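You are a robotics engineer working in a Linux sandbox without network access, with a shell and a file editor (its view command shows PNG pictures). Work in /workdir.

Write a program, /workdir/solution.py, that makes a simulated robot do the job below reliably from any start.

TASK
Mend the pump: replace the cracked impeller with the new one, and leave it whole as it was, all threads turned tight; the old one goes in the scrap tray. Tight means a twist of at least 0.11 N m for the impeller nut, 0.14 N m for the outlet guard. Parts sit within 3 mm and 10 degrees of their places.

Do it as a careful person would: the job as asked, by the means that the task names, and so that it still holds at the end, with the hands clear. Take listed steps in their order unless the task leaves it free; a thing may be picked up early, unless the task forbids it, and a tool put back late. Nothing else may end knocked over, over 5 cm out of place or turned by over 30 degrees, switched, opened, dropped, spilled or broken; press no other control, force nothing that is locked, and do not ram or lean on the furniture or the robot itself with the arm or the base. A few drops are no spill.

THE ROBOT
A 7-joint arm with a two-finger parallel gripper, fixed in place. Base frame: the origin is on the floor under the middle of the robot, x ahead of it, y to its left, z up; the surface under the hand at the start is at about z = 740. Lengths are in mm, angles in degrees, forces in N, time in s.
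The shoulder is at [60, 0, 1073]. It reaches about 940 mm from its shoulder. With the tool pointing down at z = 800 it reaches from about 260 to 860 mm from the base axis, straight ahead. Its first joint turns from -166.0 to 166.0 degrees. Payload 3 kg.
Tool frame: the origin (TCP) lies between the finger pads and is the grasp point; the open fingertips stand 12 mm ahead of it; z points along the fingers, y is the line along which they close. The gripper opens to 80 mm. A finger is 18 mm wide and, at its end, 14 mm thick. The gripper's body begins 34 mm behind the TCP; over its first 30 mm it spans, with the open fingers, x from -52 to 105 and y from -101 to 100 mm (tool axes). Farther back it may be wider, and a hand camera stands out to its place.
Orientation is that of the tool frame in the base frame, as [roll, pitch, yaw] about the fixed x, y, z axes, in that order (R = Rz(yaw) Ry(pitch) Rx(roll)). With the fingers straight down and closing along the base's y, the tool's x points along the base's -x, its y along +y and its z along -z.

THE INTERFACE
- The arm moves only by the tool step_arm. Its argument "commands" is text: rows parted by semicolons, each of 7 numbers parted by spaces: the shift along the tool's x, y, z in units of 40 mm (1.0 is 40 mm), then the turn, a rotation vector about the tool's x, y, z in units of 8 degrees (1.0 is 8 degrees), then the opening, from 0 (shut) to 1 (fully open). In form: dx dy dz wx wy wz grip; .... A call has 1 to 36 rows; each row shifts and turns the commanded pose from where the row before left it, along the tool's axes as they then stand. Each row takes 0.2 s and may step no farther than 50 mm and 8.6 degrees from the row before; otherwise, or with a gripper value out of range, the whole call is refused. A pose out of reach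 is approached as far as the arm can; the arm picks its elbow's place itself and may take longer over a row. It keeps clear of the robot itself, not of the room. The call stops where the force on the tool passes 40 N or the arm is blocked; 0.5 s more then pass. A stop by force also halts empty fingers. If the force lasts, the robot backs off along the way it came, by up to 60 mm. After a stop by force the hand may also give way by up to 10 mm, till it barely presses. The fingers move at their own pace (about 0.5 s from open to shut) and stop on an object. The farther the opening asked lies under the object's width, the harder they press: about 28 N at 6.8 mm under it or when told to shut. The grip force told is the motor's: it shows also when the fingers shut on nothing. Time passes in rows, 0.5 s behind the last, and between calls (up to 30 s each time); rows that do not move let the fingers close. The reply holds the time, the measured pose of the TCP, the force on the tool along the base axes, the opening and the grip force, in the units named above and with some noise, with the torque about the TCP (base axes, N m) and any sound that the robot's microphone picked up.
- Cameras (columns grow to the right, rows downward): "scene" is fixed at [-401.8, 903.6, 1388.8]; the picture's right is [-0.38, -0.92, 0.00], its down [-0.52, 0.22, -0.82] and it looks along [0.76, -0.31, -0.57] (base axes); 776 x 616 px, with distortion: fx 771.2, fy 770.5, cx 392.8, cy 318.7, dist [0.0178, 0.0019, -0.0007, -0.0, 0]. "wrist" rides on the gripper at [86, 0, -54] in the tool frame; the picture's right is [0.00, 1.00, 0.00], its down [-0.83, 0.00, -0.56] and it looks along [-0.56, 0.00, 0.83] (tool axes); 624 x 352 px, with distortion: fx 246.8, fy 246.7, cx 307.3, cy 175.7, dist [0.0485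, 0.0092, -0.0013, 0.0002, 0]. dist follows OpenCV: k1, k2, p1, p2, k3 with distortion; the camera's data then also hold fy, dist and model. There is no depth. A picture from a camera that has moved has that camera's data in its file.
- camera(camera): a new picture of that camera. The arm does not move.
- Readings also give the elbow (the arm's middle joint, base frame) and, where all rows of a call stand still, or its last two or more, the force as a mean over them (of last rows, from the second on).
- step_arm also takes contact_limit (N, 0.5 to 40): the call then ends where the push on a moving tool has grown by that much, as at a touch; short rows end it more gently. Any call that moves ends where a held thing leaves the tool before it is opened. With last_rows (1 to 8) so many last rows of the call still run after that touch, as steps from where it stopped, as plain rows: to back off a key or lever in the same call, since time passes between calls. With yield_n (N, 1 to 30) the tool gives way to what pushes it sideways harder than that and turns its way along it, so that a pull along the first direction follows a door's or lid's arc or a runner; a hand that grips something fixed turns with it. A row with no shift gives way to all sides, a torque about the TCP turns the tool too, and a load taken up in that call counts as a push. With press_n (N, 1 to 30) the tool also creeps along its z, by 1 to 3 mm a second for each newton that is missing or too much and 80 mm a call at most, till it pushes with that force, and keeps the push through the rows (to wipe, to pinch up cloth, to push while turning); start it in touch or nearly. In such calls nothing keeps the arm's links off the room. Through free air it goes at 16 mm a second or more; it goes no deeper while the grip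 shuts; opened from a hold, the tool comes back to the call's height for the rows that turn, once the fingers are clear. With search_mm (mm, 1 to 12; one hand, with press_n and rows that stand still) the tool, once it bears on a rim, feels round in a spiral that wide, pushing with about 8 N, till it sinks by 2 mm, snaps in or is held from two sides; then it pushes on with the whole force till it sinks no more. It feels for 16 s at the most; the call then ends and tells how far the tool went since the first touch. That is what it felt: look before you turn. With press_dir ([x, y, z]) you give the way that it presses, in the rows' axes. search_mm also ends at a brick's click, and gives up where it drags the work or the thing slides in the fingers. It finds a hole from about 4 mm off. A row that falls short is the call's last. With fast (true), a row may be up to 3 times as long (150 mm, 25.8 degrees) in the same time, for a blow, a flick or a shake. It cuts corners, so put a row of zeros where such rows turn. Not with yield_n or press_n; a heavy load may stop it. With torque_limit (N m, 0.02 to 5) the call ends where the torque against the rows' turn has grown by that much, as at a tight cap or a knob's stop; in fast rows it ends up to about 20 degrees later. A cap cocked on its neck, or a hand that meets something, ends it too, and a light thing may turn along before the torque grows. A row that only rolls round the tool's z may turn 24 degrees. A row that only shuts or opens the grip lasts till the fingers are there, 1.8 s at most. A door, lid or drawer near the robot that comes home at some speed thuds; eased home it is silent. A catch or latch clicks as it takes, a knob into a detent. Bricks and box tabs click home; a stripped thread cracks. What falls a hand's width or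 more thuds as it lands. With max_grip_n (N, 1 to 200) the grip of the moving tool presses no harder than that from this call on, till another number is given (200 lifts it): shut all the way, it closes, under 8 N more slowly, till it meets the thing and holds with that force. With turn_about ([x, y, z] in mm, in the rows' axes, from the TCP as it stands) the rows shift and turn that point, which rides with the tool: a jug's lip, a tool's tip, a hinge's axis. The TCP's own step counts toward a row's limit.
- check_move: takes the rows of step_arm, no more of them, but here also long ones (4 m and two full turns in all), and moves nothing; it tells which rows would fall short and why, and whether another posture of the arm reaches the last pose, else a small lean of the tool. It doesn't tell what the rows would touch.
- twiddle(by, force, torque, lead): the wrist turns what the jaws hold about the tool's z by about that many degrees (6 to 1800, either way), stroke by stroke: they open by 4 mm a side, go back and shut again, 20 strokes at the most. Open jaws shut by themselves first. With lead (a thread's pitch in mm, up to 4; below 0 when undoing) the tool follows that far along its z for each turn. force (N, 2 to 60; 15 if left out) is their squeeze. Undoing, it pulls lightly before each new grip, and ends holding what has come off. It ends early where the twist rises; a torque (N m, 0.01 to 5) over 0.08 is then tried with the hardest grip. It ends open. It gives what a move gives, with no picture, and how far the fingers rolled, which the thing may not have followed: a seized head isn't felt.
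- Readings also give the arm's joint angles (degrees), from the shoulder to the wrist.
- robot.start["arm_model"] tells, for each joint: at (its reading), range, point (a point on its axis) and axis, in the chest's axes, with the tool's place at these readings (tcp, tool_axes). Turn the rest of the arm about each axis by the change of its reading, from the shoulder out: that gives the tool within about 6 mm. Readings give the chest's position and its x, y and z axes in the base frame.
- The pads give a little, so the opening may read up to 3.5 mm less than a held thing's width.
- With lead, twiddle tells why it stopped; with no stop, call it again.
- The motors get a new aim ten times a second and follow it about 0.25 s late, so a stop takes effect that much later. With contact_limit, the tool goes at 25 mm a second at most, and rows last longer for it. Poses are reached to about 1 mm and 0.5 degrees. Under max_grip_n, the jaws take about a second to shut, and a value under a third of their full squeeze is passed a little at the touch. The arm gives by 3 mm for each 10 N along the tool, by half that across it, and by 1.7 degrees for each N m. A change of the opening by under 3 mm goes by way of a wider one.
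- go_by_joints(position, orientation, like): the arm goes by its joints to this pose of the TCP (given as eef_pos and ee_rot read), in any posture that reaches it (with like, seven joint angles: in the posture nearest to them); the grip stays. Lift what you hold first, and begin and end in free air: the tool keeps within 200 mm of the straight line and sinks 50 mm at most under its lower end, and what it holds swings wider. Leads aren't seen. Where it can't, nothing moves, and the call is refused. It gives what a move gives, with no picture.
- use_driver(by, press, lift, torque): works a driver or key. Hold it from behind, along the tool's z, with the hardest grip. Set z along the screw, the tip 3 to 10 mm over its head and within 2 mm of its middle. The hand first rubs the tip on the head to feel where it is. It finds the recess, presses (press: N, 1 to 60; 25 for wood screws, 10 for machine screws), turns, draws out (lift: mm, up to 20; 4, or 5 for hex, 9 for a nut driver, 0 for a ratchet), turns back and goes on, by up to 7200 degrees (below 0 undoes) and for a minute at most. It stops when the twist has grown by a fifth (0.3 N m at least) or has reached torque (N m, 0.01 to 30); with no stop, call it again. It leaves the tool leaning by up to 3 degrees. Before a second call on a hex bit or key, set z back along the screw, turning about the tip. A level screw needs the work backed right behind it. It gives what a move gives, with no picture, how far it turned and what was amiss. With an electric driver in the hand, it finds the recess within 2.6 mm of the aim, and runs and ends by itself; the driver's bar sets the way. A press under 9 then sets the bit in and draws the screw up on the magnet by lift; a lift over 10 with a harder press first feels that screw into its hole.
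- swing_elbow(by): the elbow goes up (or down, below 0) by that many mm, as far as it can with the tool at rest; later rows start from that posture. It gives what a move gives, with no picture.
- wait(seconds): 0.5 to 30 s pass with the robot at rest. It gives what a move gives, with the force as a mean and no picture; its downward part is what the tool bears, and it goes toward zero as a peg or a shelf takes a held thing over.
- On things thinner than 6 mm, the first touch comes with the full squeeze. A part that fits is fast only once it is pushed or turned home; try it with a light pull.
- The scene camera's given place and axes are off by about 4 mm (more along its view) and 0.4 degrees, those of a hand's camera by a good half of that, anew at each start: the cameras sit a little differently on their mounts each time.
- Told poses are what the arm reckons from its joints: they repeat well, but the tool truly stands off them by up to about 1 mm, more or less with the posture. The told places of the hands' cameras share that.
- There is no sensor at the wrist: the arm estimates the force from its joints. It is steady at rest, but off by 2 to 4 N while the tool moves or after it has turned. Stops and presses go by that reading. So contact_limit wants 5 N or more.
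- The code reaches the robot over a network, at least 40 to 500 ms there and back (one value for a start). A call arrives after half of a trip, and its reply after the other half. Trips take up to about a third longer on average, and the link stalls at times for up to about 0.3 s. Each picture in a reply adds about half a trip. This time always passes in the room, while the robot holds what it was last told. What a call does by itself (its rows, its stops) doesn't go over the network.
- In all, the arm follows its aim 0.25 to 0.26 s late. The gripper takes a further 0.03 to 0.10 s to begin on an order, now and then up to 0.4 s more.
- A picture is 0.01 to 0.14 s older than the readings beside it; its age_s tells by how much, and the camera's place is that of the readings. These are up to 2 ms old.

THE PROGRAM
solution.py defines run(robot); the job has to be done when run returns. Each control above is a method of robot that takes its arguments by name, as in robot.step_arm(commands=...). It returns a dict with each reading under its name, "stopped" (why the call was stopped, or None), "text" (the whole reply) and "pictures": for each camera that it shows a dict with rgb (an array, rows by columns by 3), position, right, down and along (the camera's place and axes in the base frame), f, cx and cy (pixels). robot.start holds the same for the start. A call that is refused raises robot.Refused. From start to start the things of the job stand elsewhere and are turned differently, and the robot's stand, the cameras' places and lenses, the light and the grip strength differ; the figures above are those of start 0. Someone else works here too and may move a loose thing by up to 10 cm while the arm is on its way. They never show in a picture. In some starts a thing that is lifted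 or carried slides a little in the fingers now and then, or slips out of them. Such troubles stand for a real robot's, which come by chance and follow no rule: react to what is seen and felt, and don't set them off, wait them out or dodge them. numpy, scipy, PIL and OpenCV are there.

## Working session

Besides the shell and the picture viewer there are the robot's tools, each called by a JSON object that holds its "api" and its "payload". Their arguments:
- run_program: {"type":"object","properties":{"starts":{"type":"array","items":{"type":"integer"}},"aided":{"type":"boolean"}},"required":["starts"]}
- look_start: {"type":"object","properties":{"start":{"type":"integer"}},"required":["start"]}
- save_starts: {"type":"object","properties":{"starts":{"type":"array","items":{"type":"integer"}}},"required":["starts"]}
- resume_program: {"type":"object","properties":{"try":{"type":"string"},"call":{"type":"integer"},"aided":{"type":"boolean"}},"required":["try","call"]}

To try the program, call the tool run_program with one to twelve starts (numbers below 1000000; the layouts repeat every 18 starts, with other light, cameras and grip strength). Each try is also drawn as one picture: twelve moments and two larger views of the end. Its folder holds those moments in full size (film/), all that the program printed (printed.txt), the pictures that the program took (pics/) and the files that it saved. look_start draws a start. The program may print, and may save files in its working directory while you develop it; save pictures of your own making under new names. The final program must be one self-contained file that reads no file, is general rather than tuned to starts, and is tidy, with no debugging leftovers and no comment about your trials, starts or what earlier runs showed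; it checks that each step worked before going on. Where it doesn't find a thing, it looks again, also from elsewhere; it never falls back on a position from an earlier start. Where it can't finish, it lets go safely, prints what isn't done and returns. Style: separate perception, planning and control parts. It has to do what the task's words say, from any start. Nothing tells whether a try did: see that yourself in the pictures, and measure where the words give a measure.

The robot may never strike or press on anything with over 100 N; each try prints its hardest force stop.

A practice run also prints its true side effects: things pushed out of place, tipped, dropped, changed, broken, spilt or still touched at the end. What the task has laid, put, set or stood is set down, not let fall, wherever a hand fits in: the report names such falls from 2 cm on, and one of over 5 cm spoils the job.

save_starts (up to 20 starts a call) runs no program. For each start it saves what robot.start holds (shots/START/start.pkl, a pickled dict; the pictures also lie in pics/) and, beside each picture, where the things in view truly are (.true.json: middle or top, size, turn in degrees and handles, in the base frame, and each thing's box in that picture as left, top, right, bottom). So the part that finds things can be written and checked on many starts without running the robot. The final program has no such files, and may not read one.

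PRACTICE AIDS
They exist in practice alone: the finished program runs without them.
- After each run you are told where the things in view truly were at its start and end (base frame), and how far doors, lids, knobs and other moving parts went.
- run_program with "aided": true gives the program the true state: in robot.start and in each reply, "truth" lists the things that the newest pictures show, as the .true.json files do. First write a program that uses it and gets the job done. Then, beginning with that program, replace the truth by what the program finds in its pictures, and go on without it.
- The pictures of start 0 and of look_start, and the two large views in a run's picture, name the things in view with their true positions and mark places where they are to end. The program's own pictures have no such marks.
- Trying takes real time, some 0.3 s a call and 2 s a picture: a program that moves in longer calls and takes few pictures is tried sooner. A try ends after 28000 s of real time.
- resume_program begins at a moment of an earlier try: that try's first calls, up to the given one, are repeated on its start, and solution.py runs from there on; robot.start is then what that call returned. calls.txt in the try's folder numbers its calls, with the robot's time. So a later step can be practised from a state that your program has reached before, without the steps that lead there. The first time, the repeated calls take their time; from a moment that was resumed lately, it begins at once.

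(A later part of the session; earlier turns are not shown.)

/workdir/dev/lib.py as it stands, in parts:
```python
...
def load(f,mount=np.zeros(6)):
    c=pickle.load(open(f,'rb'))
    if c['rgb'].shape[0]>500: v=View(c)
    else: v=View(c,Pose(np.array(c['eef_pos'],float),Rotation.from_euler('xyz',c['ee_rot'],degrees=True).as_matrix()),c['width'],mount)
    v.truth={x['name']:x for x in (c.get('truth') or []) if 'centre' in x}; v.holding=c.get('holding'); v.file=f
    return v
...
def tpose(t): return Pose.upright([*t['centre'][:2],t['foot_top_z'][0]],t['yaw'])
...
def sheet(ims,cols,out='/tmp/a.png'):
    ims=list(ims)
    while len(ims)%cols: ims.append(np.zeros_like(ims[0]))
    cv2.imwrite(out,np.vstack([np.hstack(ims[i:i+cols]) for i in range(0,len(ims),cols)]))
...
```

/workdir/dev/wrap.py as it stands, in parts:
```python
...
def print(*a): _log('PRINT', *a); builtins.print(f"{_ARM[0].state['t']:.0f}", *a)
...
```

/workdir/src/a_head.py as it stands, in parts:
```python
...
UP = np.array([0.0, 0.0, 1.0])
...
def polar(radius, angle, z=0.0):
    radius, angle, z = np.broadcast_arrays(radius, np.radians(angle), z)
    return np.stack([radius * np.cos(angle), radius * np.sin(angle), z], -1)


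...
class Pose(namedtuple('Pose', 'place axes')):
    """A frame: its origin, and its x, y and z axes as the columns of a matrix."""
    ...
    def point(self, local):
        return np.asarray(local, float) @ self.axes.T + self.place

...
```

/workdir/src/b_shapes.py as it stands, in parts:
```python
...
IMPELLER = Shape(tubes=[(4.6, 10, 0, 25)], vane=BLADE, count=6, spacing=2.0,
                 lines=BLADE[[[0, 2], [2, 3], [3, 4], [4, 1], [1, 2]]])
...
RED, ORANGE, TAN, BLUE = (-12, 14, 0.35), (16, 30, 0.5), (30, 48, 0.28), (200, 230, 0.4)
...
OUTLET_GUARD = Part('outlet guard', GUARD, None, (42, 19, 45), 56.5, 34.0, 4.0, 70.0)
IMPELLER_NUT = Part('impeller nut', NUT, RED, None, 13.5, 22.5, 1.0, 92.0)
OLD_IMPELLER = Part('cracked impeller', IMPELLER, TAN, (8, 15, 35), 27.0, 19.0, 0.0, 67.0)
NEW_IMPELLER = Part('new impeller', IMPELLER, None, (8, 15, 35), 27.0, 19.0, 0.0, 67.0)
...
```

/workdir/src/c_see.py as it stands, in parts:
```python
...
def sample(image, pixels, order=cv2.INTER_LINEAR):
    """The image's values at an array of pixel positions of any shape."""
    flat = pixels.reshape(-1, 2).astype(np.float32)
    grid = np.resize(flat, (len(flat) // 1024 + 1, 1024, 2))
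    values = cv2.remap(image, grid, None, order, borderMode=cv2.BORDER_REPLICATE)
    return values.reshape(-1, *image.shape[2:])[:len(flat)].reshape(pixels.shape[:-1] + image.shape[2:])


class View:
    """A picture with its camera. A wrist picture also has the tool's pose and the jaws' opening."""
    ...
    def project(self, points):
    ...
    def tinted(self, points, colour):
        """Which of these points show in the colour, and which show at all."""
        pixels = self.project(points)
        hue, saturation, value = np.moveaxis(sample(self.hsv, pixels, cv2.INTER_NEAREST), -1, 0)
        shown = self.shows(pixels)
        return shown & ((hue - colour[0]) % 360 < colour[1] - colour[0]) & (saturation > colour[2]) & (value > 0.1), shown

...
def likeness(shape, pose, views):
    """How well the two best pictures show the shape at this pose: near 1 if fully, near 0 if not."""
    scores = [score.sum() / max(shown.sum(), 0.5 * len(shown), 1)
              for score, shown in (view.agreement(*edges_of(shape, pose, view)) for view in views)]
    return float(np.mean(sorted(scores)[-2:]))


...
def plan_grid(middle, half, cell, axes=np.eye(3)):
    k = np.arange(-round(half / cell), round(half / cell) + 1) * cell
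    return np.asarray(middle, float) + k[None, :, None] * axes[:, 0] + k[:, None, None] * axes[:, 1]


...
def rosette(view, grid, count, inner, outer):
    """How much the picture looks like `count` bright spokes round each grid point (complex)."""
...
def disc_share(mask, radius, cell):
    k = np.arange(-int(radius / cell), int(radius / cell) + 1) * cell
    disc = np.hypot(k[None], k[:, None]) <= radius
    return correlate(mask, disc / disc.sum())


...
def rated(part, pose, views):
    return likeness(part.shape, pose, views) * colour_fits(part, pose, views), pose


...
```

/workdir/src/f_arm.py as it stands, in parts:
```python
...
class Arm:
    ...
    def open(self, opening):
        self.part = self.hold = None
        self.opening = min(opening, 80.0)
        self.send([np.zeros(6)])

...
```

```bash
cd /workdir; cut -c1-190 runs/026_start0/log.txt | grep -v ' feel ' | head -130
```

```text
    0.0 find_pump  (0.63 <[292.7 646.4 810. ] tilt 0 yaw 15>) #1 0.2s w79.9 z1048.1 
    0.0 find_pump  (0.09 <[340.2 599.9 810. ] tilt 0 yaw 7>) #1 0.2s w79.9 z1048.1 
    0.0 OUT OF REACH [368.0, 316.0, 1048.1]
    6.2 find_pump  (0.69 <[290.  643.8 810. ] tilt 0 yaw 15>) #2 0.2s w79.9 z1039.5 
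   23.2 calibrate  (<[290.1 643.4 811.9] tilt 0 yaw -5> [-0.4 -0.8  0.1 -0.1 -0.1 -0. ]) #7 0.1s w79.9 z910.9 
   30.7 calibrate  (<[290.1 643.4 810.6] tilt 0 yaw -5> [-0.4 -0.8  1.4 -0.1 -0.1 -0. ]) #7 0.1s w79.9 z912.7 
   30.7 gauge_pump  <[290.1 643.4 740.6] tilt 0 yaw 136> #7 20.1s w79.9 z912.7 
   42.9 find_tray  (0.95 <[159.8 833.8 740.6] tilt 0 yaw 136>) #10 0.4s w79.9 z1040.4 
   42.9 > take outlet guard
   48.3 measure_height outlet guard (0.71 <[290.1 643.4 810.5] tilt 0 yaw 15>) #12 0.1s w79.9 z912.2 TRUE [290.0, 643.0] [810.0, 871.0] yaw -45.0 tilt 0
   57.8 grip outlet guard None #12 1.2s w33.8 z867.0 TRUE [290.0, 643.0] [810.0, 871.0] yaw -45.0 tilt 0
   76.2 grip outlet guard None #12 1.0s w33.8 z869.5 TRUE [290.0, 643.0] [813.0, 874.0] yaw -125.0 tilt 0
   90.1 find_held outlet guard (0.69 <[-0.1 -0.  56. ] tilt 180 yaw 20>) #13 0.1s w33.8 z919.7 TRUE [290.0, 643.0] [863.0, 924.0] yaw 154.0 tilt 0
   90.1 free_spot outlet guard [356.1 436.4 740.6] #13 0.0s w33.8 z919.7 TRUE [290.0, 643.0] [863.0, 924.0] yaw 154.0 tilt 0
   90.1 release outlet guard <[356.  436.3 796.6] tw 14 lean 0> #13 0.3s w33.8 z919.7 TRUE [290.0, 643.0] [863.0, 924.0] yaw 154.0 tilt 0
   95.2 release outlet guard <[356.  436.3 796.6] tw 14 lean 0> #13 0.3s w33.8 z919.5 TRUE [354.0, 436.0] [863.0, 924.0] yaw -26.0 tilt 0
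  104.0 lower  -0.42 #13 10.6s w33.8 z796.2 
  104.0 > let_go
  106.2 > take impeller nut
  110.2 measure_height impeller nut (0.80 <[290.1 643.4 832.5] tilt 0 yaw 0>) #14 0.0s w51.8 z890.8 TRUE [290.0, 643.0] [832.0, 846.0] yaw -45.0 tilt 0
  123.6 grip impeller nut None #14 0.9s w22.7 z846.6 TRUE [290.0, 643.0] [832.0, 846.0] yaw -45.0 tilt 0
  141.6 grip impeller nut None #14 1.0s w23.0 z847.0 TRUE [290.0, 643.0] [833.0, 847.0] yaw -125.0 tilt 0
  158.2 grip impeller nut None #14 1.7s w22.0 z848.0 TRUE [290.0, 643.0] [833.0, 847.0] yaw 154.0 tilt 0
  176.3 grip impeller nut None #14 1.9s w22.3 z849.0 TRUE [290.0, 643.0] [834.0, 848.0] yaw 73.0 tilt 0
  192.0 grip impeller nut None #14 0.8s w22.7 z848.8 TRUE [290.0, 643.0] [835.0, 849.0] yaw -4.0 tilt 0
  210.1 grip impeller nut None #14 1.3s w23.0 z849.6 TRUE [290.0, 643.0] [836.0, 850.0] yaw -82.0 tilt 0
  225.6 grip impeller nut None #14 0.8s w22.7 z851.0 TRUE [290.0, 643.0] [837.0, 851.0] yaw -162.0 tilt 0
  243.8 grip impeller nut None #14 1.3s w22.3 z850.9 TRUE [290.0, 643.0] [837.0, 851.0] yaw 118.0 tilt 0
  256.8 find_held impeller nut (0.90 <[-1.2 -0.3 13.6] tilt 180 yaw 7>) #15 0.0s w22.0 z888.6 TRUE [289.0, 643.0] [875.0, 889.0] yaw 35.0 tilt 0
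  256.8 free_spot impeller nut [ 98.1 682.4 740.6] #15 0.1s w22.0 z888.6 TRUE [289.0, 643.0] [875.0, 889.0] yaw 35.0 tilt 0
  256.8 release impeller nut <[ 99.2 682.5 754.2] tw 113 lean 0> #15 0.3s w22.0 z888.6 TRUE [289.0, 643.0] [875.0, 889.0] yaw 35.0 tilt 0
  259.3 release impeller nut <[ 99.2 682.5 754.2] tw 113 lean 0> #15 0.3s w22.0 z888.4 TRUE [98.0, 682.0] [875.0, 889.0] yaw -15.0 tilt 0
  267.7 lower  -0.54 #15 14.8s w22.0 z753.7 
  267.7 > let_go
  269.9 > take cracked impeller
  274.1 measure_height cracked impeller (0.74 <[290.1 643.4 807.6] tilt 0 yaw 15>) #16 0.1s w40.0 z879.5 TRUE [290.0, 643.0] [807.0, 832.0] yaw -45.0 tilt 0
  274.1 > close_in cracked impeller
  274.1 grasp cracked impeller <[290.1 643.4 834.6] tw 5 lean 0> #16 0.2s w40.0 z879.5 TRUE [290.0, 643.0] [807.0, 832.0] yaw -45.0 tilt 0
  282.1 track cracked impeller (0.76 <[290.1 643.3 807.6] tilt 0 yaw 15>) #17 TRUE [290.0, 643.0] [807.0, 832.0] yaw -45.0 tilt 0
  283.6 track cracked impeller (0.75 <[290.2 643.2 807.6] tilt 0 yaw 15>) #18 TRUE [290.0, 643.0] [807.0, 832.0] yaw -45.0 tilt 0
  289.4 grip cracked impeller None #18 1.1s w18.7 z835.0 TRUE [290.0, 644.0] [807.0, 833.0] yaw -45.0 tilt 1
  294.2 find_held cracked impeller (0.74 <[-0.5  0.1 27.4] tilt 179 yaw -90>) #19 0.1s w18.7 z885.3 TRUE [290.0, 644.0] [857.0, 883.0] yaw -45.0 tilt 1
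  294.2 release cracked impeller <[159.8 829.9 777. ] tw 187 lean 16> #19 0.3s w18.7 z885.3 TRUE [290.0, 644.0] [857.0, 883.0] yaw -45.0 tilt 1
  299.5 find_tray  (0.66 <[158.  833.4 740.6] tilt 0 yaw 136>) #20 0.1s w18.7 z886.0 
  308.9 lower  -5.36 #20 14.5s w18.7 z771.6 
  308.9 > let_go
  322.8 find_part cracked impeller (0.63 <[158.9 831.7 745.6] tilt 1 yaw 29>) #22 2.1s w36.7 z940.2 TRUE [159.0, 832.0] [744.0, 769.0] yaw 149.0 tilt 0
  322.8 locate cracked impeller <[158.9 831.7 745.6] tilt 0 yaw 29> #22 13.8s w36.7 z940.2 TRUE [159.0, 832.0] [744.0, 769.0] yaw 149.0 tilt 0
  322.8 > take new impeller
  334.2 find_part new impeller (0.73 <[458.2 516.7 741. ] tilt 0 yaw 47>) #24 1.9s w36.7 z940.6 TRUE [458.0, 517.0] [740.0, 765.0] yaw -13.0 tilt 0
  334.2 locate new impeller <[458.2 516.7 740.6] tilt 0 yaw 47> #24 12.2s w36.7 z940.6 TRUE [458.0, 517.0] [740.0, 765.0] yaw -13.0 tilt 0
  334.2 > close_in new impeller
  334.2 grasp new impeller <[458.2 516.7 767.6] tw 15 lean 0> #24 0.2s w36.7 z940.6 TRUE [458.0, 517.0] [740.0, 765.0] yaw -13.0 tilt 0
  344.9 track new impeller (0.77 <[458.6 516.3 740.6] tilt 0 yaw 47>) #25 TRUE [458.0, 517.0] [740.0, 765.0] yaw -13.0 tilt 0
  349.6 track new impeller (0.74 <[458.6 516.3 740.6] tilt 0 yaw 47>) #26 TRUE [458.0, 517.0] [740.0, 765.0] yaw -13.0 tilt 0
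  356.6 grip new impeller None #26 1.3s w19.1 z767.3 TRUE [458.0, 517.0] [740.0, 765.0] yaw -13.0 tilt 0
  362.2 find_held new impeller (0.64 <[ 0.9 -0.1 27. ] tilt 180 yaw -57>) #27 0.1s w19.1 z884.2 TRUE [458.0, 516.0] [857.0, 882.0] yaw -13.0 tilt 0
  364.6 find_held new impeller (0.70 <[ 1.3  0.6 26.6] tilt 179 yaw -64>) #28 0.1s w19.1 z885.1 TRUE [290.0, 642.0] [857.0, 883.0] yaw -9.0 tilt 0
  367.9 present new impeller <[290.5 644.8 834.2] tw 25 lean 0> #28 9.0s w19.1 z885.1 TRUE [290.0, 644.0] [858.0, 883.0] yaw 15.0 tilt 0
  374.7 > let_go
  379.3 measure_height new impeller (0.79 <[290.1 643.4 808.1] tilt 0 yaw 15>) #29 0.1s w37.1 z880.0 TRUE [290.0, 644.0] [807.0, 832.0] yaw 15.0 tilt 0
  379.3 > take impeller nut
  387.1 find_part impeller nut (0.71 <[ 98.4 682.2 742.9] tilt 3 yaw -0>) #31 0.3s w37.1 z940.8 TRUE [99.0, 683.0] [740.0, 754.0] yaw -15.0 tilt 0
  387.1 locate impeller nut <[ 98.4 682.2 740.6] tilt 0 yaw -0> #31 5.3s w37.1 z940.8 TRUE [99.0, 683.0] [740.0, 754.0] yaw -15.0 tilt 0
  387.1 > close_in impeller nut
  387.1 grasp impeller nut <[ 98.4 682.2 754.1] tw 113 lean 0> #31 0.1s w37.1 z940.8 TRUE [99.0, 683.0] [740.0, 754.0] yaw -15.0 tilt 0
  395.7 track impeller nut (0.86 <[ 98.8 682.8 740.6] tilt 0 yaw -0>) #32 TRUE [99.0, 683.0] [740.0, 754.0] yaw -15.0 tilt 0
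  400.1 track impeller nut (0.84 <[ 99.  682.9 740.6] tilt 0 yaw -0>) #33 TRUE [99.0, 683.0] [740.0, 754.0] yaw -15.0 tilt 0
  408.9 grip impeller nut None #33 1.1s w22.0 z753.6 TRUE [99.0, 682.0] [740.0, 754.0] yaw -16.0 tilt 0
  414.5 find_held impeller nut (0.83 <[-0.3 -0.4 12.7] tilt 180 yaw -159>) #34 0.1s w22.0 z869.7 TRUE [99.0, 682.0] [857.0, 871.0] yaw -15.0 tilt 0
  418.1 find_held impeller nut (0.87 <[ 1.3  0.4 12.8] tilt 179 yaw 147>) #35 0.0s w22.0 z869.8 TRUE [291.0, 645.0] [856.0, 870.0] yaw 45.0 tilt 0
  419.9 present impeller nut <[289.5 642.1 845.4] tw 190 lean 0> #35 10.1s w22.0 z869.9 TRUE [289.0, 642.0] [856.0, 870.0] yaw 45.0 tilt 0
  426.9 lower  6.21 #35 9.6s w22.0 z851.6 
  439.3 stands_fast impeller nut False #35 8.8s w22.0 z851.0 TRUE [290.0, 643.0] [837.0, 851.0] yaw 125.0 tilt 0
  445.5 grip impeller nut None #35 1.2s w22.7 z850.8 TRUE [290.0, 643.0] [837.0, 851.0] yaw 124.0 tilt 0
  458.6 stands_fast impeller nut False #35 10.0s w22.3 z850.3 TRUE [290.0, 643.0] [836.0, 850.0] yaw -158.0 tilt 0
  466.9 grip impeller nut None #35 1.2s w23.0 z850.3 TRUE [290.0, 643.0] [836.0, 850.0] yaw -158.0 tilt 0
  479.2 stands_fast impeller nut False #35 7.7s w23.0 z849.4 TRUE [290.0, 643.0] [835.0, 849.0] yaw -78.0 tilt 0
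  486.0 grip impeller nut None #35 1.5s w22.7 z849.6 TRUE [290.0, 643.0] [835.0, 849.0] yaw -78.0 tilt 0
  497.5 stands_fast impeller nut False #35 7.4s w22.7 z849.2 TRUE [290.0, 643.0] [835.0, 849.0] yaw 3.0 tilt 0
  503.7 grip impeller nut None #35 1.3s w22.3 z848.4 TRUE [290.0, 643.0] [835.0, 849.0] yaw 3.0 tilt 0
  516.7 stands_fast impeller nut False #35 14.9s w22.0 z847.8 TRUE [290.0, 643.0] [834.0, 848.0] yaw 88.0 tilt 0
  523.6 grip impeller nut None #35 1.7s w22.7 z847.5 TRUE [290.0, 643.0] [834.0, 848.0] yaw 88.0 tilt 0
  536.6 stands_fast impeller nut False #35 9.3s w22.3 z846.8 TRUE [290.0, 643.0] [833.0, 847.0] yaw 166.0 tilt 0
  543.4 grip impeller nut None #35 1.9s w23.0 z847.3 TRUE [290.0, 643.0] [833.0, 847.0] yaw 165.0 tilt 0
  555.1 stands_fast impeller nut False #35 10.9s w22.7 z847.0 TRUE [290.0, 643.0] [832.0, 846.0] yaw -116.0 tilt 0
  562.2 grip impeller nut None #35 2.1s w23.0 z845.7 TRUE [290.0, 643.0] [832.0, 846.0] yaw -116.0 tilt 0
  573.9 stands_fast impeller nut True #35 10.4s w23.0 z845.7 TRUE [290.0, 643.0] [832.0, 846.0] yaw 64.0 tilt 0
  579.9 grip impeller nut None #35 1.7s w22.7 z846.3 TRUE [290.0, 643.0] [832.0, 846.0] yaw 64.0 tilt 0
  591.4 stands_fast impeller nut True #35 10.4s w22.7 z846.5 TRUE [290.0, 643.0] [832.0, 846.0] yaw 62.0 tilt 0
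  591.4 > let_go
  596.4 measure_height impeller nut (0.83 <[290.1 643.4 832.7] tilt 0 yaw 0>) #36 0.0s w40.3 z891.3 TRUE [290.0, 643.0] [832.0, 846.0] yaw 62.0 tilt 0
  596.4 > take outlet guard
  605.3 find_part outlet guard (0.65 <[355.4 437.4 740.6] tilt 0 yaw 14>) #38 1.5s w40.3 z940.2 TRUE [356.0, 437.0] [740.0, 800.0] yaw -26.0 tilt 0
  605.3 locate outlet guard <[355.4 437.4 740.6] tilt 0 yaw 14> #38 9.8s w40.3 z940.2 TRUE [356.0, 437.0] [740.0, 800.0] yaw -26.0 tilt 0
  605.3 > close_in outlet guard
  605.3 grasp outlet guard <[355.4 437.4 797.1] tw 18 lean 0> #38 0.2s w40.3 z940.2 TRUE [356.0, 437.0] [740.0, 800.0] yaw -26.0 tilt 0
  613.2 track outlet guard (0.58 <[355.9 437.3 740.6] tilt 0 yaw 30>) #39 TRUE [356.0, 437.0] [740.0, 800.0] yaw -26.0 tilt 0
  614.7 track outlet guard (0.71 <[355.8 436.9 740.6] tilt 0 yaw 34>) #40 TRUE [356.0, 437.0] [740.0, 800.0] yaw -26.0 tilt 0
  624.0 grip outlet guard None #40 2.3s w33.8 z797.4 TRUE [356.0, 437.0] [740.0, 801.0] yaw -26.0 tilt 0
  629.6 find_held outlet guard (0.72 <[-1.4 -0.3 57.2] tilt 180 yaw -73>) #41 0.1s w33.8 z919.7 TRUE [356.0, 437.0] [862.0, 923.0] yaw -26.0 tilt 0
  632.5 PRINT the outlet guard slipped out of the fingers; trying again
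  632.5 > free_hand
  634.5 > take outlet guard
  642.1 find_part outlet guard (0.64 <[355.9 436.2 740.7] tilt 0 yaw 0>) #43 1.5s w52.6 z940.8 TRUE [356.0, 436.0] [740.0, 801.0] yaw 80.0 tilt 0
  642.1 locate outlet guard <[355.9 436.2 740.6] tilt 0 yaw 0> #43 9.7s w52.6 z940.8 TRUE [356.0, 436.0] [740.0, 801.0] yaw 80.0 tilt 0
  642.1 > close_in outlet guard
  642.1 grasp outlet guard <[355.9 436.2 797.1] tw 14 lean 0> #43 0.1s w52.6 z940.8 TRUE [356.0, 436.0] [740.0, 801.0] yaw 80.0 tilt 0
  652.5 track outlet guard (0.69 <[356.3 436.3 740.6] tilt 0 yaw 0>) #44 TRUE [356.0, 436.0] [740.0, 801.0] yaw 80.0 tilt 0
  656.8 track outlet guard (0.69 <[356.1 435.6 740.6] tilt 0 yaw 0>) #45 TRUE [356.0, 436.0] [740.0, 801.0] yaw 80.0 tilt 0
  665.6 grip outlet guard None #45 1.4s w33.8 z796.6 TRUE [357.0, 436.0] [740.0, 801.0] yaw 80.0 tilt 0
  671.2 find_held outlet guard (0.68 <[-0.3  0.  56.1] tilt 180 yaw -171>) #46 0.1s w33.8 z919.2 TRUE [356.0, 437.0] [863.0, 924.0] yaw 80.0 tilt 0
  676.0 find_held outlet guard (0.67 <[-0.3 -0.8 56.7] tilt 180 yaw 128>) #47 0.1s w33.8 z918.8 TRUE [288.0, 642.0] [862.0, 923.0] yaw -89.0 tilt 0
  677.1 present outlet guard <[290.9 643.6 867.3] tw 191 lean 0> #47 10.3s w33.8 z918.6 TRUE [290.0, 643.0] [862.0, 923.0] yaw -89.0 tilt 0
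  683.3 lower  5.46 #47 8.5s w33.8 z872.8 
  692.1 stands_fast outlet guard False #49 3.5s w33.8 z870.2 TRUE [290.0, 643.0] [813.0, 874.0] yaw 17.0 tilt 0
  700.9 grip outlet guard None #49 2.3s w34.2 z868.8 TRUE [290.0, 643.0] [813.0, 874.0] yaw 17.0 tilt 0
  708.9 stands_fast outlet guard False #51 4.1s w34.2 z866.0 TRUE [290.0, 643.0] [811.0, 871.0] yaw 123.0 tilt 0
  719.2 grip outlet guard None #51 2.8s w33.8 z866.7 TRUE [290.0, 643.0] [811.0, 871.0] yaw 131.0 tilt 0
  728.0 stands_fast outlet guard True #53 3.8s w33.8 z869.0 TRUE [290.0, 643.0] [810.0, 871.0] yaw 91.0 tilt 0
  737.6 grip outlet guard None #53 2.4s w33.8 z866.2 TRUE [290.0, 643.0] [810.0, 871.0] yaw 91.0 tilt 0
  745.5 stands_fast outlet guard True #55 3.4s w33.8 z867.1 TRUE [290.0, 643.0] [810.0, 871.0] yaw 91.0 tilt 0
  745.5 > let_go
  750.1 measure_height outlet guard (0.70 <[290.1 643.4 810.5] tilt 0 yaw 10>) #56 0.1s w51.8 z912.1 TRUE [290.0, 643.0] [810.0, 871.0] yaw 91.0 tilt 0
  751.3 PRINT The pump is mended.
```

{"api": "run_program", "payload": {"starts": [17,18,19,20,21,22,23,24,25,26,27,28], "aided": true}}

```text
start 17: the program ran to its end; ended at 2919 s after 2042 calls; force stops 0; side effects: none; picture: runs/027_start17/film.png
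truly, at the start (base frame, mm): new impeller middle [633.0, 529.0, 752.0], turned 158.0 degrees; impeller nut middle [360.0, 644.0, 839.0], turned -45.0 degrees; outlet guard middle [360.0, 644.0, 840.0], turned -45.0 degrees; cracked impeller middle [360.0, 644.0, 819.0], turned -45.0 degrees; scrap tray top [246.0, 827.0, 744.0], turned -25.0 degrees
truly, at the end (base frame, mm): new impeller middle [633.0, 529.0, 752.0], turned 158.0 degrees; impeller nut middle [170.0, 686.0, 747.0], turned 15.0 degrees; outlet guard middle [453.0, 449.0, 770.0], turned -21.0 degrees; cracked impeller middle [299.0, 518.0, 752.0], turned -71.0 degrees; scrap tray top [246.0, 826.0, 744.0], turned -25.0 degrees; scrap tray middle [246.0, 826.0, 755.0], turned -25.0 degrees
316 nothing bears the cracked impeller; trying again
510 nothing bears the cracked impeller; trying again
689 nothing bears the cracked impeller; trying again
829 the cracked impeller is not to be seen; trying again
1248 nothing bears the cracked impeller; trying again
2194 the hand cannot get at the cracked impeller; trying again
2913 the cracked impeller is not to be seen; trying again
2919 Stopped: too much trouble with the cracked impeller. Not done: put the cracked impeller in the scrap tray; fit the new impeller; screw the impeller nut tight; screw the outlet guard tight.

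start 18: the program ran to its end; ended at 692 s after 486 calls; force stops 0; side effects: none; picture: runs/027_start18/film.png
truly, at the start (base frame, mm): new impeller middle [458.0, 517.0, 752.0], turned -13.0 degrees; outlet guard middle [290.0, 643.0, 840.0], turned -45.0 degrees; cracked impeller middle [290.0, 643.0, 819.0], turned -45.0 degrees; scrap tray top [159.0, 834.0, 744.0], turned -44.0 degrees; blue plug middle [493.0, 272.0, 747.0], turned 17.0 degrees; green plug middle [526.0, 304.0, 747.0], turned 17.0 degrees
truly, at the end (base frame, mm): new impeller middle [290.0, 643.0, 819.0], turned 15.0 degrees; outlet guard middle [290.0, 643.0, 840.0], turned -20.0 degrees; cracked impeller middle [158.0, 838.0, 756.0], turned -29.0 degrees; scrap tray top [159.0, 834.0, 744.0], turned -44.0 degrees; pump unit leaflet middle [487.0, 783.0, 873.0], turned -51.0 degrees; scrap tray middle [159.0, 834.0, 755.0], turned -44.0 degrees
692 The pump is mended.

start 19: the program ran to its end; ended at 867 s after 502 calls; force stops 0; side effects: none; picture: runs/027_start19/film.png
truly, at the start (base frame, mm): new impeller middle [277.0, 501.0, 752.0], turned -128.0 degrees; impeller nut middle [290.0, 643.0, 839.0], turned -45.0 degrees; outlet guard middle [290.0, 643.0, 840.0], turned -45.0 degrees; cracked impeller middle [290.0, 643.0, 819.0], turned -45.0 degrees; scrap tray top [102.0, 764.0, 744.0], turned -54.0 degrees; blue plug middle [493.0, 272.0, 747.0], turned 17.0 degrees; green plug middle [526.0, 304.0, 747.0], turned 17.0 degrees; red plug middle [558.0, 337.0, 747.0], turned 17.0 degrees; yellow plug middle [591.0, 369.0, 747.0], turned 17.0 degrees
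truly, at the end (base frame, mm): new impeller middle [290.0, 644.0, 819.0], turned -105.0 degrees; impeller nut middle [290.0, 643.0, 839.0], turned 64.0 degrees; outlet guard middle [290.0, 643.0, 840.0], turned -20.0 degrees; cracked impeller middle [101.0, 762.0, 756.0], turned -19.0 degrees; scrap tray top [102.0, 764.0, 744.0], turned -54.0 degrees; pump unit leaflet middle [473.0, 805.0, 873.0], turned -47.0 degrees; scrap tray middle [102.0, 764.0, 755.0], turned -54.0 degrees
867 The pump is mended.

start 20: the program ran to its end; ended at 821 s after 515 calls; force stops 0; side effects: none; picture: runs/027_start20/film.png
truly, at the start (base frame, mm): new impeller middle [522.0, 410.0, 752.0], turned 89.0 degrees; outlet guard middle [431.0, 573.0, 840.0], turned -45.0 degrees; cracked impeller middle [431.0, 573.0, 819.0], turned -45.0 degrees; scrap tray top [205.0, 668.0, 744.0], turned -27.0 degrees
truly, at the end (base frame, mm): new impeller middle [432.0, 573.0, 819.0], turned 135.0 degrees; outlet guard middle [431.0, 573.0, 840.0], turned 37.0 degrees; cracked impeller middle [205.0, 668.0, 756.0], turned -15.0 degrees; scrap tray top [205.0, 668.0, 744.0], turned -27.0 degrees; pump unit leaflet middle [672.0, 699.0, 873.0], turned -45.0 degrees; scrap tray middle [205.0, 668.0, 755.0], turned -27.0 degrees; yellow plug middle [732.0, 298.0, 747.0], turned 17.0 degrees
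438 the impeller nut slipped out of the fingers; trying again
821 The pump is mended.

start 21: the program ran to its end; ended at 794 s after 582 calls; force stops 0; side effects: none; picture: runs/027_start21/film.png
truly, at the start (base frame, mm): new impeller middle [586.0, 529.0, 752.0], turned -29.0 degrees; impeller nut middle [431.0, 573.0, 839.0], turned -45.0 degrees; outlet guard middle [431.0, 573.0, 840.0], turned -45.0 degrees; cracked impeller middle [431.0, 573.0, 819.0], turned -45.0 degrees; scrap tray top [239.0, 629.0, 744.0], turned -35.0 degrees
truly, at the end (base frame, mm): new impeller middle [432.0, 573.0, 819.0], turned -105.0 degrees; impeller nut middle [431.0, 573.0, 839.0], turned 6.0 degrees; outlet guard middle [431.0, 573.0, 840.0], turned -12.0 degrees; cracked impeller middle [239.0, 629.0, 756.0], turned -30.0 degrees; scrap tray top [239.0, 629.0, 744.0], turned -35.0 degrees; scrap tray middle [239.0, 629.0, 755.0], turned -35.0 degrees; pump unit leaflet middle [558.0, 840.0, 873.0], turned -53.0 degrees
252 the impeller nut slipped out of the fingers; trying again
476 the impeller nut slipped out of the fingers; trying again
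794 The pump is mended.

start 22: the program ran to its end; ended at 871 s after 553 calls; force stops 0; side effects: none; picture: runs/027_start22/film.png
truly, at the start (base frame, mm): new impeller middle [300.0, 536.0, 752.0], turned 163.0 degrees; impeller nut middle [219.0, 643.0, 839.0], turned -45.0 degrees; outlet guard middle [219.0, 643.0, 840.0], turned -45.0 degrees; cracked impeller middle [219.0, 643.0, 819.0], turned -45.0 degrees; scrap tray top [43.0, 708.0, 744.0], turned -13.0 degrees; green plug middle [455.0, 304.0, 747.0], turned 17.0 degrees; red plug middle [488.0, 337.0, 747.0], turned 17.0 degrees; blue plug middle [422.0, 272.0, 747.0], turned 17.0 degrees; yellow plug middle [520.0, 369.0, 747.0], turned 17.0 degrees
truly, at the end (base frame, mm): new impeller middle [219.0, 644.0, 819.0], turned 74.0 degrees; impeller nut middle [219.0, 643.0, 839.0], turned 64.0 degrees; outlet guard middle [219.0, 643.0, 840.0], turned -174.0 degrees; cracked impeller middle [44.0, 707.0, 756.0], turned -21.0 degrees; scrap tray top [43.0, 708.0, 744.0], turned -13.0 degrees; scrap tray middle [43.0, 708.0, 755.0], turned -13.0 degrees; pump unit leaflet middle [425.0, 886.0, 873.0], turned -44.0 degrees
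318 the cracked impeller slipped out of the fingers; trying again
738 the outlet guard slipped out of the fingers; trying again
871 The pump is mended.

start 23: the program ran to its end; ended at 728 s after 493 calls; force stops 0; side effects: none; picture: runs/027_start23/film.png
truly, at the start (base frame, mm): new impeller middle [550.0, 592.0, 752.0], turned -37.0 degrees; impeller nut middle [360.0, 714.0, 839.0], turned -45.0 degrees; outlet guard middle [360.0, 714.0, 840.0], turned -45.0 degrees; cracked impeller middle [360.0, 714.0, 819.0], turned -45.0 degrees; scrap tray top [180.0, 797.0, 744.0], turned -33.0 degrees; blue plug middle [564.0, 342.0, 747.0], turned 17.0 degrees; green plug middle [596.0, 375.0, 747.0], turned 17.0 degrees; red plug middle [629.0, 407.0, 747.0], turned 17.0 degrees
truly, at the end (base frame, mm): new impeller middle [360.0, 715.0, 819.0], turned -45.0 degrees; impeller nut middle [360.0, 714.0, 839.0], turned 63.0 degrees; outlet guard middle [360.0, 714.0, 840.0], turned -23.0 degrees; cracked impeller middle [179.0, 796.0, 756.0], turned 130.0 degrees; scrap tray top [180.0, 797.0, 744.0], turned -33.0 degrees; scrap tray middle [180.0, 797.0, 755.0], turned -33.0 degrees; pump unit leaflet middle [505.0, 988.0, 873.0], turned -33.0 degrees
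728 The pump is mended.

start 24: the program ran to its end; ended at 842 s after 502 calls; force stops 0; side effects: none; picture: runs/027_start24/film.png
truly, at the start (base frame, mm): new impeller middle [610.0, 364.0, 752.0], turned 107.0 degrees; impeller nut middle [396.0, 537.0, 839.0], turned -45.0 degrees; outlet guard middle [396.0, 537.0, 840.0], turned -45.0 degrees; cracked impeller middle [396.0, 537.0, 819.0], turned -45.0 degrees; scrap tray top [222.0, 676.0, 744.0], turned -21.0 degrees; blue plug middle [599.0, 166.0, 747.0], turned 17.0 degrees; green plug middle [632.0, 198.0, 747.0], turned 17.0 degrees; red plug middle [664.0, 231.0, 747.0], turned 17.0 degrees; yellow plug middle [697.0, 263.0, 747.0], turned 17.0 degrees
truly, at the end (base frame, mm): new impeller middle [396.0, 538.0, 819.0], turned 134.0 degrees; impeller nut middle [396.0, 537.0, 839.0], turned 46.0 degrees; outlet guard middle [396.0, 537.0, 840.0], turned -150.0 degrees; cracked impeller middle [220.0, 677.0, 756.0], turned -37.0 degrees; scrap tray top [222.0, 676.0, 744.0], turned -21.0 degrees; scrap tray middle [222.0, 676.0, 755.0], turned -21.0 degrees; pump unit leaflet middle [553.0, 801.0, 873.0], turned -32.0 degrees
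842 The pump is mended.

start 25: the program ran to its end; ended at 772 s after 482 calls; force stops 0; side effects: none; picture: runs/027_start25/film.png
truly, at the start (base frame, mm): new impeller middle [391.0, 386.0, 752.0], turned 7.0 degrees; impeller nut middle [290.0, 502.0, 839.0], turned -45.0 degrees; outlet guard middle [290.0, 502.0, 840.0], turned -45.0 degrees; cracked impeller middle [290.0, 502.0, 819.0], turned -45.0 degrees; scrap tray top [111.0, 578.0, 744.0], turned -56.0 degrees; scrap tray middle [111.0, 578.0, 755.0], turned -56.0 degrees
truly, at the end (base frame, mm): new impeller middle [290.0, 502.0, 819.0], turned -46.0 degrees; impeller nut middle [290.0, 502.0, 839.0], turned 56.0 degrees; outlet guard middle [290.0, 502.0, 840.0], turned -15.0 degrees; cracked impeller middle [108.0, 581.0, 756.0], turned -19.0 degrees; scrap tray top [111.0, 578.0, 744.0], turned -56.0 degrees; scrap tray middle [111.0, 578.0, 755.0], turned -56.0 degrees; pump unit leaflet middle [522.0, 649.0, 873.0], turned -50.0 degrees
772 The pump is mended.

start 26: the program ran to its end; ended at 759 s after 524 calls; force stops 0; side effects: none; picture: runs/027_start26/film.png
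truly, at the start (base frame, mm): new impeller middle [378.0, 500.0, 752.0], turned 100.0 degrees; impeller nut middle [255.0, 608.0, 839.0], turned -45.0 degrees; outlet guard middle [255.0, 608.0, 840.0], turned -45.0 degrees; cracked impeller middle [255.0, 608.0, 819.0], turned -45.0 degrees; scrap tray top [113.0, 819.0, 744.0], turned -6.0 degrees; green plug middle [490.0, 269.0, 747.0], turned 17.0 degrees; red plug middle [523.0, 301.0, 747.0], turned 17.0 degrees; blue plug middle [458.0, 236.0, 747.0], turned 17.0 degrees; yellow plug middle [555.0, 334.0, 747.0], turned 17.0 degrees
truly, at the end (base frame, mm): new impeller middle [254.0, 608.0, 819.0], turned 75.0 degrees; impeller nut middle [255.0, 608.0, 839.0], turned 171.0 degrees; outlet guard middle [255.0, 608.0, 840.0], turned -19.0 degrees; cracked impeller middle [111.0, 818.0, 756.0], turned 119.0 degrees; scrap tray top [113.0, 819.0, 744.0], turned -6.0 degrees; pump unit leaflet middle [476.0, 805.0, 873.0], turned -49.0 degrees; scrap tray middle [113.0, 819.0, 755.0], turned -6.0 degrees
759 The pump is mended.

start 27: the program ran to its end; ended at 936 s after 521 calls; force stops 0; side effects: none; picture: runs/027_start27/film.png
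truly, at the start (base frame, mm): new impeller middle [586.0, 527.0, 752.0], turned -128.0 degrees; impeller nut middle [467.0, 608.0, 839.0], turned -45.0 degrees; outlet guard middle [467.0, 608.0, 840.0], turned -45.0 degrees; cracked impeller middle [467.0, 608.0, 819.0], turned -45.0 degrees; scrap tray top [271.0, 784.0, 744.0], turned -41.0 degrees
truly, at the end (base frame, mm): new impeller middle [467.0, 608.0, 819.0], turned 135.0 degrees; impeller nut middle [467.0, 608.0, 839.0], turned 63.0 degrees; outlet guard middle [467.0, 608.0, 840.0], turned 86.0 degrees; cracked impeller middle [270.0, 781.0, 756.0], turned 160.0 degrees; scrap tray top [271.0, 784.0, 744.0], turned -41.0 degrees; pump unit leaflet middle [574.0, 852.0, 873.0], turned -31.0 degrees; scrap tray middle [271.0, 784.0, 755.0], turned -41.0 degrees
935 The pump is mended.

start 28: the program ran to its end; ended at 812 s after 473 calls; force stops 0; side effects: none; picture: runs/027_start28/film.png
truly, at the start (base frame, mm): new impeller middle [521.0, 385.0, 752.0], turned -47.0 degrees; outlet guard middle [361.0, 502.0, 840.0], turned -45.0 degrees; cracked impeller middle [361.0, 502.0, 819.0], turned -45.0 degrees; scrap tray top [170.0, 686.0, 744.0], turned -11.0 degrees
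truly, at the end (base frame, mm): new impeller middle [361.0, 502.0, 819.0], turned -46.0 degrees; outlet guard middle [361.0, 502.0, 840.0], turned -10.0 degrees; cracked impeller middle [169.0, 686.0, 756.0], turned -30.0 degrees; scrap tray top [170.0, 686.0, 744.0], turned -11.0 degrees; pump unit leaflet middle [572.0, 694.0, 873.0], turned -48.0 degrees; scrap tray middle [170.0, 686.0, 755.0], turned -11.0 degrees
812 The pump is mended.
```

```bash
cd /workdir; grep -n -A28 'take cracked' runs/027_start17/log.txt | cut -c1-170 | sed -n '12,36p'; for s in 21 24 25 26; do echo == $s; grep -E 'lower|stands_fast impeller|present impeller' runs/027_start$s/log.txt | tail -22 | grep -v lower | awk '{printf "%s/%s/%s ", $5, $8, $(NF-2)} END{print ""}'; done
```

```text
63-  307.2 find_tray  (0.71 <[246.7 825.1 740. ] tilt 0 yaw 155>) #20 0.1s w18.9 z883.5 
64-  316.0 feel  False #20 4.9s w18.9 z771.0 
65-  316.0 PRINT nothing bears the cracked impeller; trying again
66-  316.0 > free_hand
67-  319.0 feel  False #20 3.9s w18.9 z790.3 
68-  319.0 free_spot cracked impeller [297.6 517.2 740. ] #20 0.2s w18.9 z790.3 TRUE [242.0, 824.0] [763.0, 791.0] yaw 160.0 tilt 2
69-  319.0 release cracked impeller <[298.3 518.5 766.6] tw -15 lean 1> #20 0.3s w18.9 z790.3 TRUE [242.0, 824.0] [763.0, 791.0] yaw 160.0 tilt 2
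70-  327.3 release cracked impeller <[298.3 518.5 766.6] tw -15 lean 1> #20 0.3s w18.9 z890.3 TRUE [299.0, 520.0] [851.0, 902.0] yaw -60.0 tilt 18
71-  335.4 feel  True #20 4.2s w18.9 z766.3 
72-  335.4 lower  -0.32 #20 10.5s w18.9 z766.3 
73-  335.4 > let_go
74:  337.4 > take cracked impeller
75-  344.4 find_part cracked impeller (0.12 <[133.4 537.6 754.2] tilt 1 yaw 1>) #22 1.9s w36.9 z939.1 TRUE [298.0, 518.0] [740.0, 765.0] yaw -62.0 tilt 0
76-  349.5 find_part cracked impeller (0.14 <[136.3 536.4 757.3] tilt 2 yaw 4>) #23 2.6s w36.9 z940.6 TRUE [298.0, 518.0] [740.0, 765.0] yaw -62.0 tilt 0
77-  356.9 find_part cracked impeller (0.14 <[136.3 536.4 757.3] tilt 2 yaw 4>) #24 4.3s w36.9 z940.4 TRUE [298.0, 518.0] [740.0, 765.0] yaw -62.0 tilt 0
78-  381.4 find_part cracked impeller (0.12 <[136.5 537.4 754.9] tilt 2 yaw 5>) #29 1.8s w36.9 z940.6 TRUE [298.0, 518.0] [740.0, 765.0] yaw -62.0 tilt 0
79-  386.5 find_part cracked impeller (0.14 <[237.8 354.  818.2] tilt 3 yaw 52>) #30 2.7s w36.9 z939.8 TRUE [298.0, 518.0] [740.0, 765.0] yaw -62.0 tilt 0
80-  394.2 find_part cracked impeller (0.13 <[137.8 534.8 758.8] tilt 1 yaw 4>) #31 4.9s w36.9 z939.9 TRUE [298.0, 518.0] [740.0, 765.0] yaw -62.0 tilt 0
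81-  406.2 find_part cracked impeller (0.13 <[-121.8  570.8  767.8] tilt 2 yaw 14>) #33 2.3s w36.9 z939.5 TRUE [298.0, 518.0] [740.0, 765.0] yaw -62.0 tilt 0
82-  411.4 find_part cracked impeller (0.12 <[-121.   570.5  768.6] tilt 2 yaw 15>) #34 3.0s w36.9 z939.8 TRUE [298.0, 518.0] [740.0, 765.0] yaw -62.0 tilt 0
83-  419.2 find_part cracked impeller (0.13 <[-98.9 535.9 771.5] tilt 1 yaw 10>) #35 3.8s w36.9 z940.8 TRUE [298.0, 518.0] [740.0, 765.0] yaw -62.0 tilt 0
84-  429.5 find_part cracked impeller (0.14 <[-104.3  562.1  780. ] tilt 2 yaw 15>) #37 2.0s w36.9 z940.5 TRUE [298.0, 518.0] [740.0, 765.0] yaw -62.0 tilt 0
85-  434.7 find_part cracked impeller (0.14 <[-88.6 530.  772.9] tilt 1 yaw 10>) #38 2.8s w36.9 z940.4 TRUE [298.0, 518.0] [740.0, 765.0] yaw -62.0 tilt 0
86-  442.4 find_part cracked impeller (0.12 <[-110.7  565.7  763.1] tilt 1 yaw 23>) #39 3.9s w36.9 z939.9 TRUE [298.0, 518.0] [740.0, 765.0] yaw -62.0 tilt 0
87-  452.5 find_part cracked impeller (0.15 <[-24.7 513.1 787.8] tilt 5 yaw 5>) #41 1.9s w36.9 z940.1 TRUE [298.0, 518.0] [740.0, 765.0] yaw -62.0 tilt 0
== 21
<[433.3/tw/-16.0 False/w21.8/75.0 False/w22.2/150.0 False/w22.6/-131.0 False/w23.0/-51.0 False/w22.6/30.0 False/w22.2/111.0 True/w22.2/-171.0 True/w22.2/6.0 
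== 24
<[396./tw/46.0 False/w21.8/112.0 False/w22.2/-172.0 False/w22.6/-93.0 False/w23.0/-13.0 True/w22.2/75.0 False/w22.2/151.0 False/w22.6/-130.0 True/w22.6/48.0 True/w22.6/46.0 
== 25
<[289.4/tw/44.0 False/w21.8/121.0 False/w22.6/-160.0 False/w23.0/-80.0 False/w22.6/1.0 False/w22.2/82.0 False/w22.2/160.0 False/w22.6/-121.0 True/w22.6/58.0 True/w22.6/56.0 
== 26
<[255.4/tw/146.0 False/w22.0/-125.0 False/w22.5/-47.0 False/w22.9/32.0 False/w22.9/113.0 False/w22.1/-163.0 False/w22.3/-84.0 False/w22.9/-4.0 True/w22.9/174.0 True/w22.7/171.0 
```

```bash
cd /workdir; cat >> dev/lib.py <<'E'
PARTS={p.name:p for p in (OUTLET_GUARD,IMPELLER_NUT,OLD_IMPELLER,NEW_IMPELLER)}
def vw(run,k):
    f=glob.glob(f'/workdir/runs/{run}/{k:03d}_v.pkl')[0]; c=pickle.load(open(f,'rb')); c['rgb']=cv2.imdecode(c['rgb'],1)
    if c['rgb'].shape[0]>500: v=View(c)
    else: v=View(c,Pose(np.array(c['eef_pos'],float),Rotation.from_euler('xyz',c['ee_rot'],degrees=True).as_matrix()),c['width'],c['mount'])
    v.truth={x['name']:x for x in (c.get('truth') or []) if 'centre' in x}; v.holding=c.get('holding'); v.file=f; v.raw=c
    return v
def bgr(v): return np.ascontiguousarray(v.image[:,:,::-1].clip(0,255).astype(np.uint8))
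E
cat > /tmp/m.py <<'E'
import sys; sys.path.insert(0,'/workdir/dev')
from lib import *
V=[vw('027_start17',k) for k in (21,22)]; T=tpose(V[0].truth['cracked impeller']); print(T.place)
print(rated(OLD_IMPELLER,T,V)[0],likeness(IMPELLER,T,V))
for v in V:
    g=plan_grid(T.place+UP*8,60,1.5); r=abs(rosette(v,g,6,15,35)); t=v.tinted(g,TAN)[0]
    print(r[40,40],r.max(),disc_share(t,36,1.5)[40,40], sample(v.hsv,v.project(T.point(polar(24.,np.arange(0,360,60),7.)))).round(2))
sheet([bgr(v) for v in V],2)
E
python3 /tmp/m.py
```

```text
[298. 518. 740.]
0.5684887738023775 0.5684887738023775
0.22583549 0.22583549 0.6547686 [[38.84  0.45  0.85]
 [38.69  0.42  0.96]
 [38.05  0.47  0.83]
 [38.79  0.48  0.68]
 [38.72  0.49  0.69]
 [39.53  0.47  0.78]]
0.25275922 0.3145147 0.6179587 [[39.25  0.43  1.  ]
 [38.95  0.4   1.06]
 [39.42  0.43  1.01]
 [41.91  0.43  0.75]
 [39.74  0.46  0.75]
 [39.74  0.46  0.82]]
```

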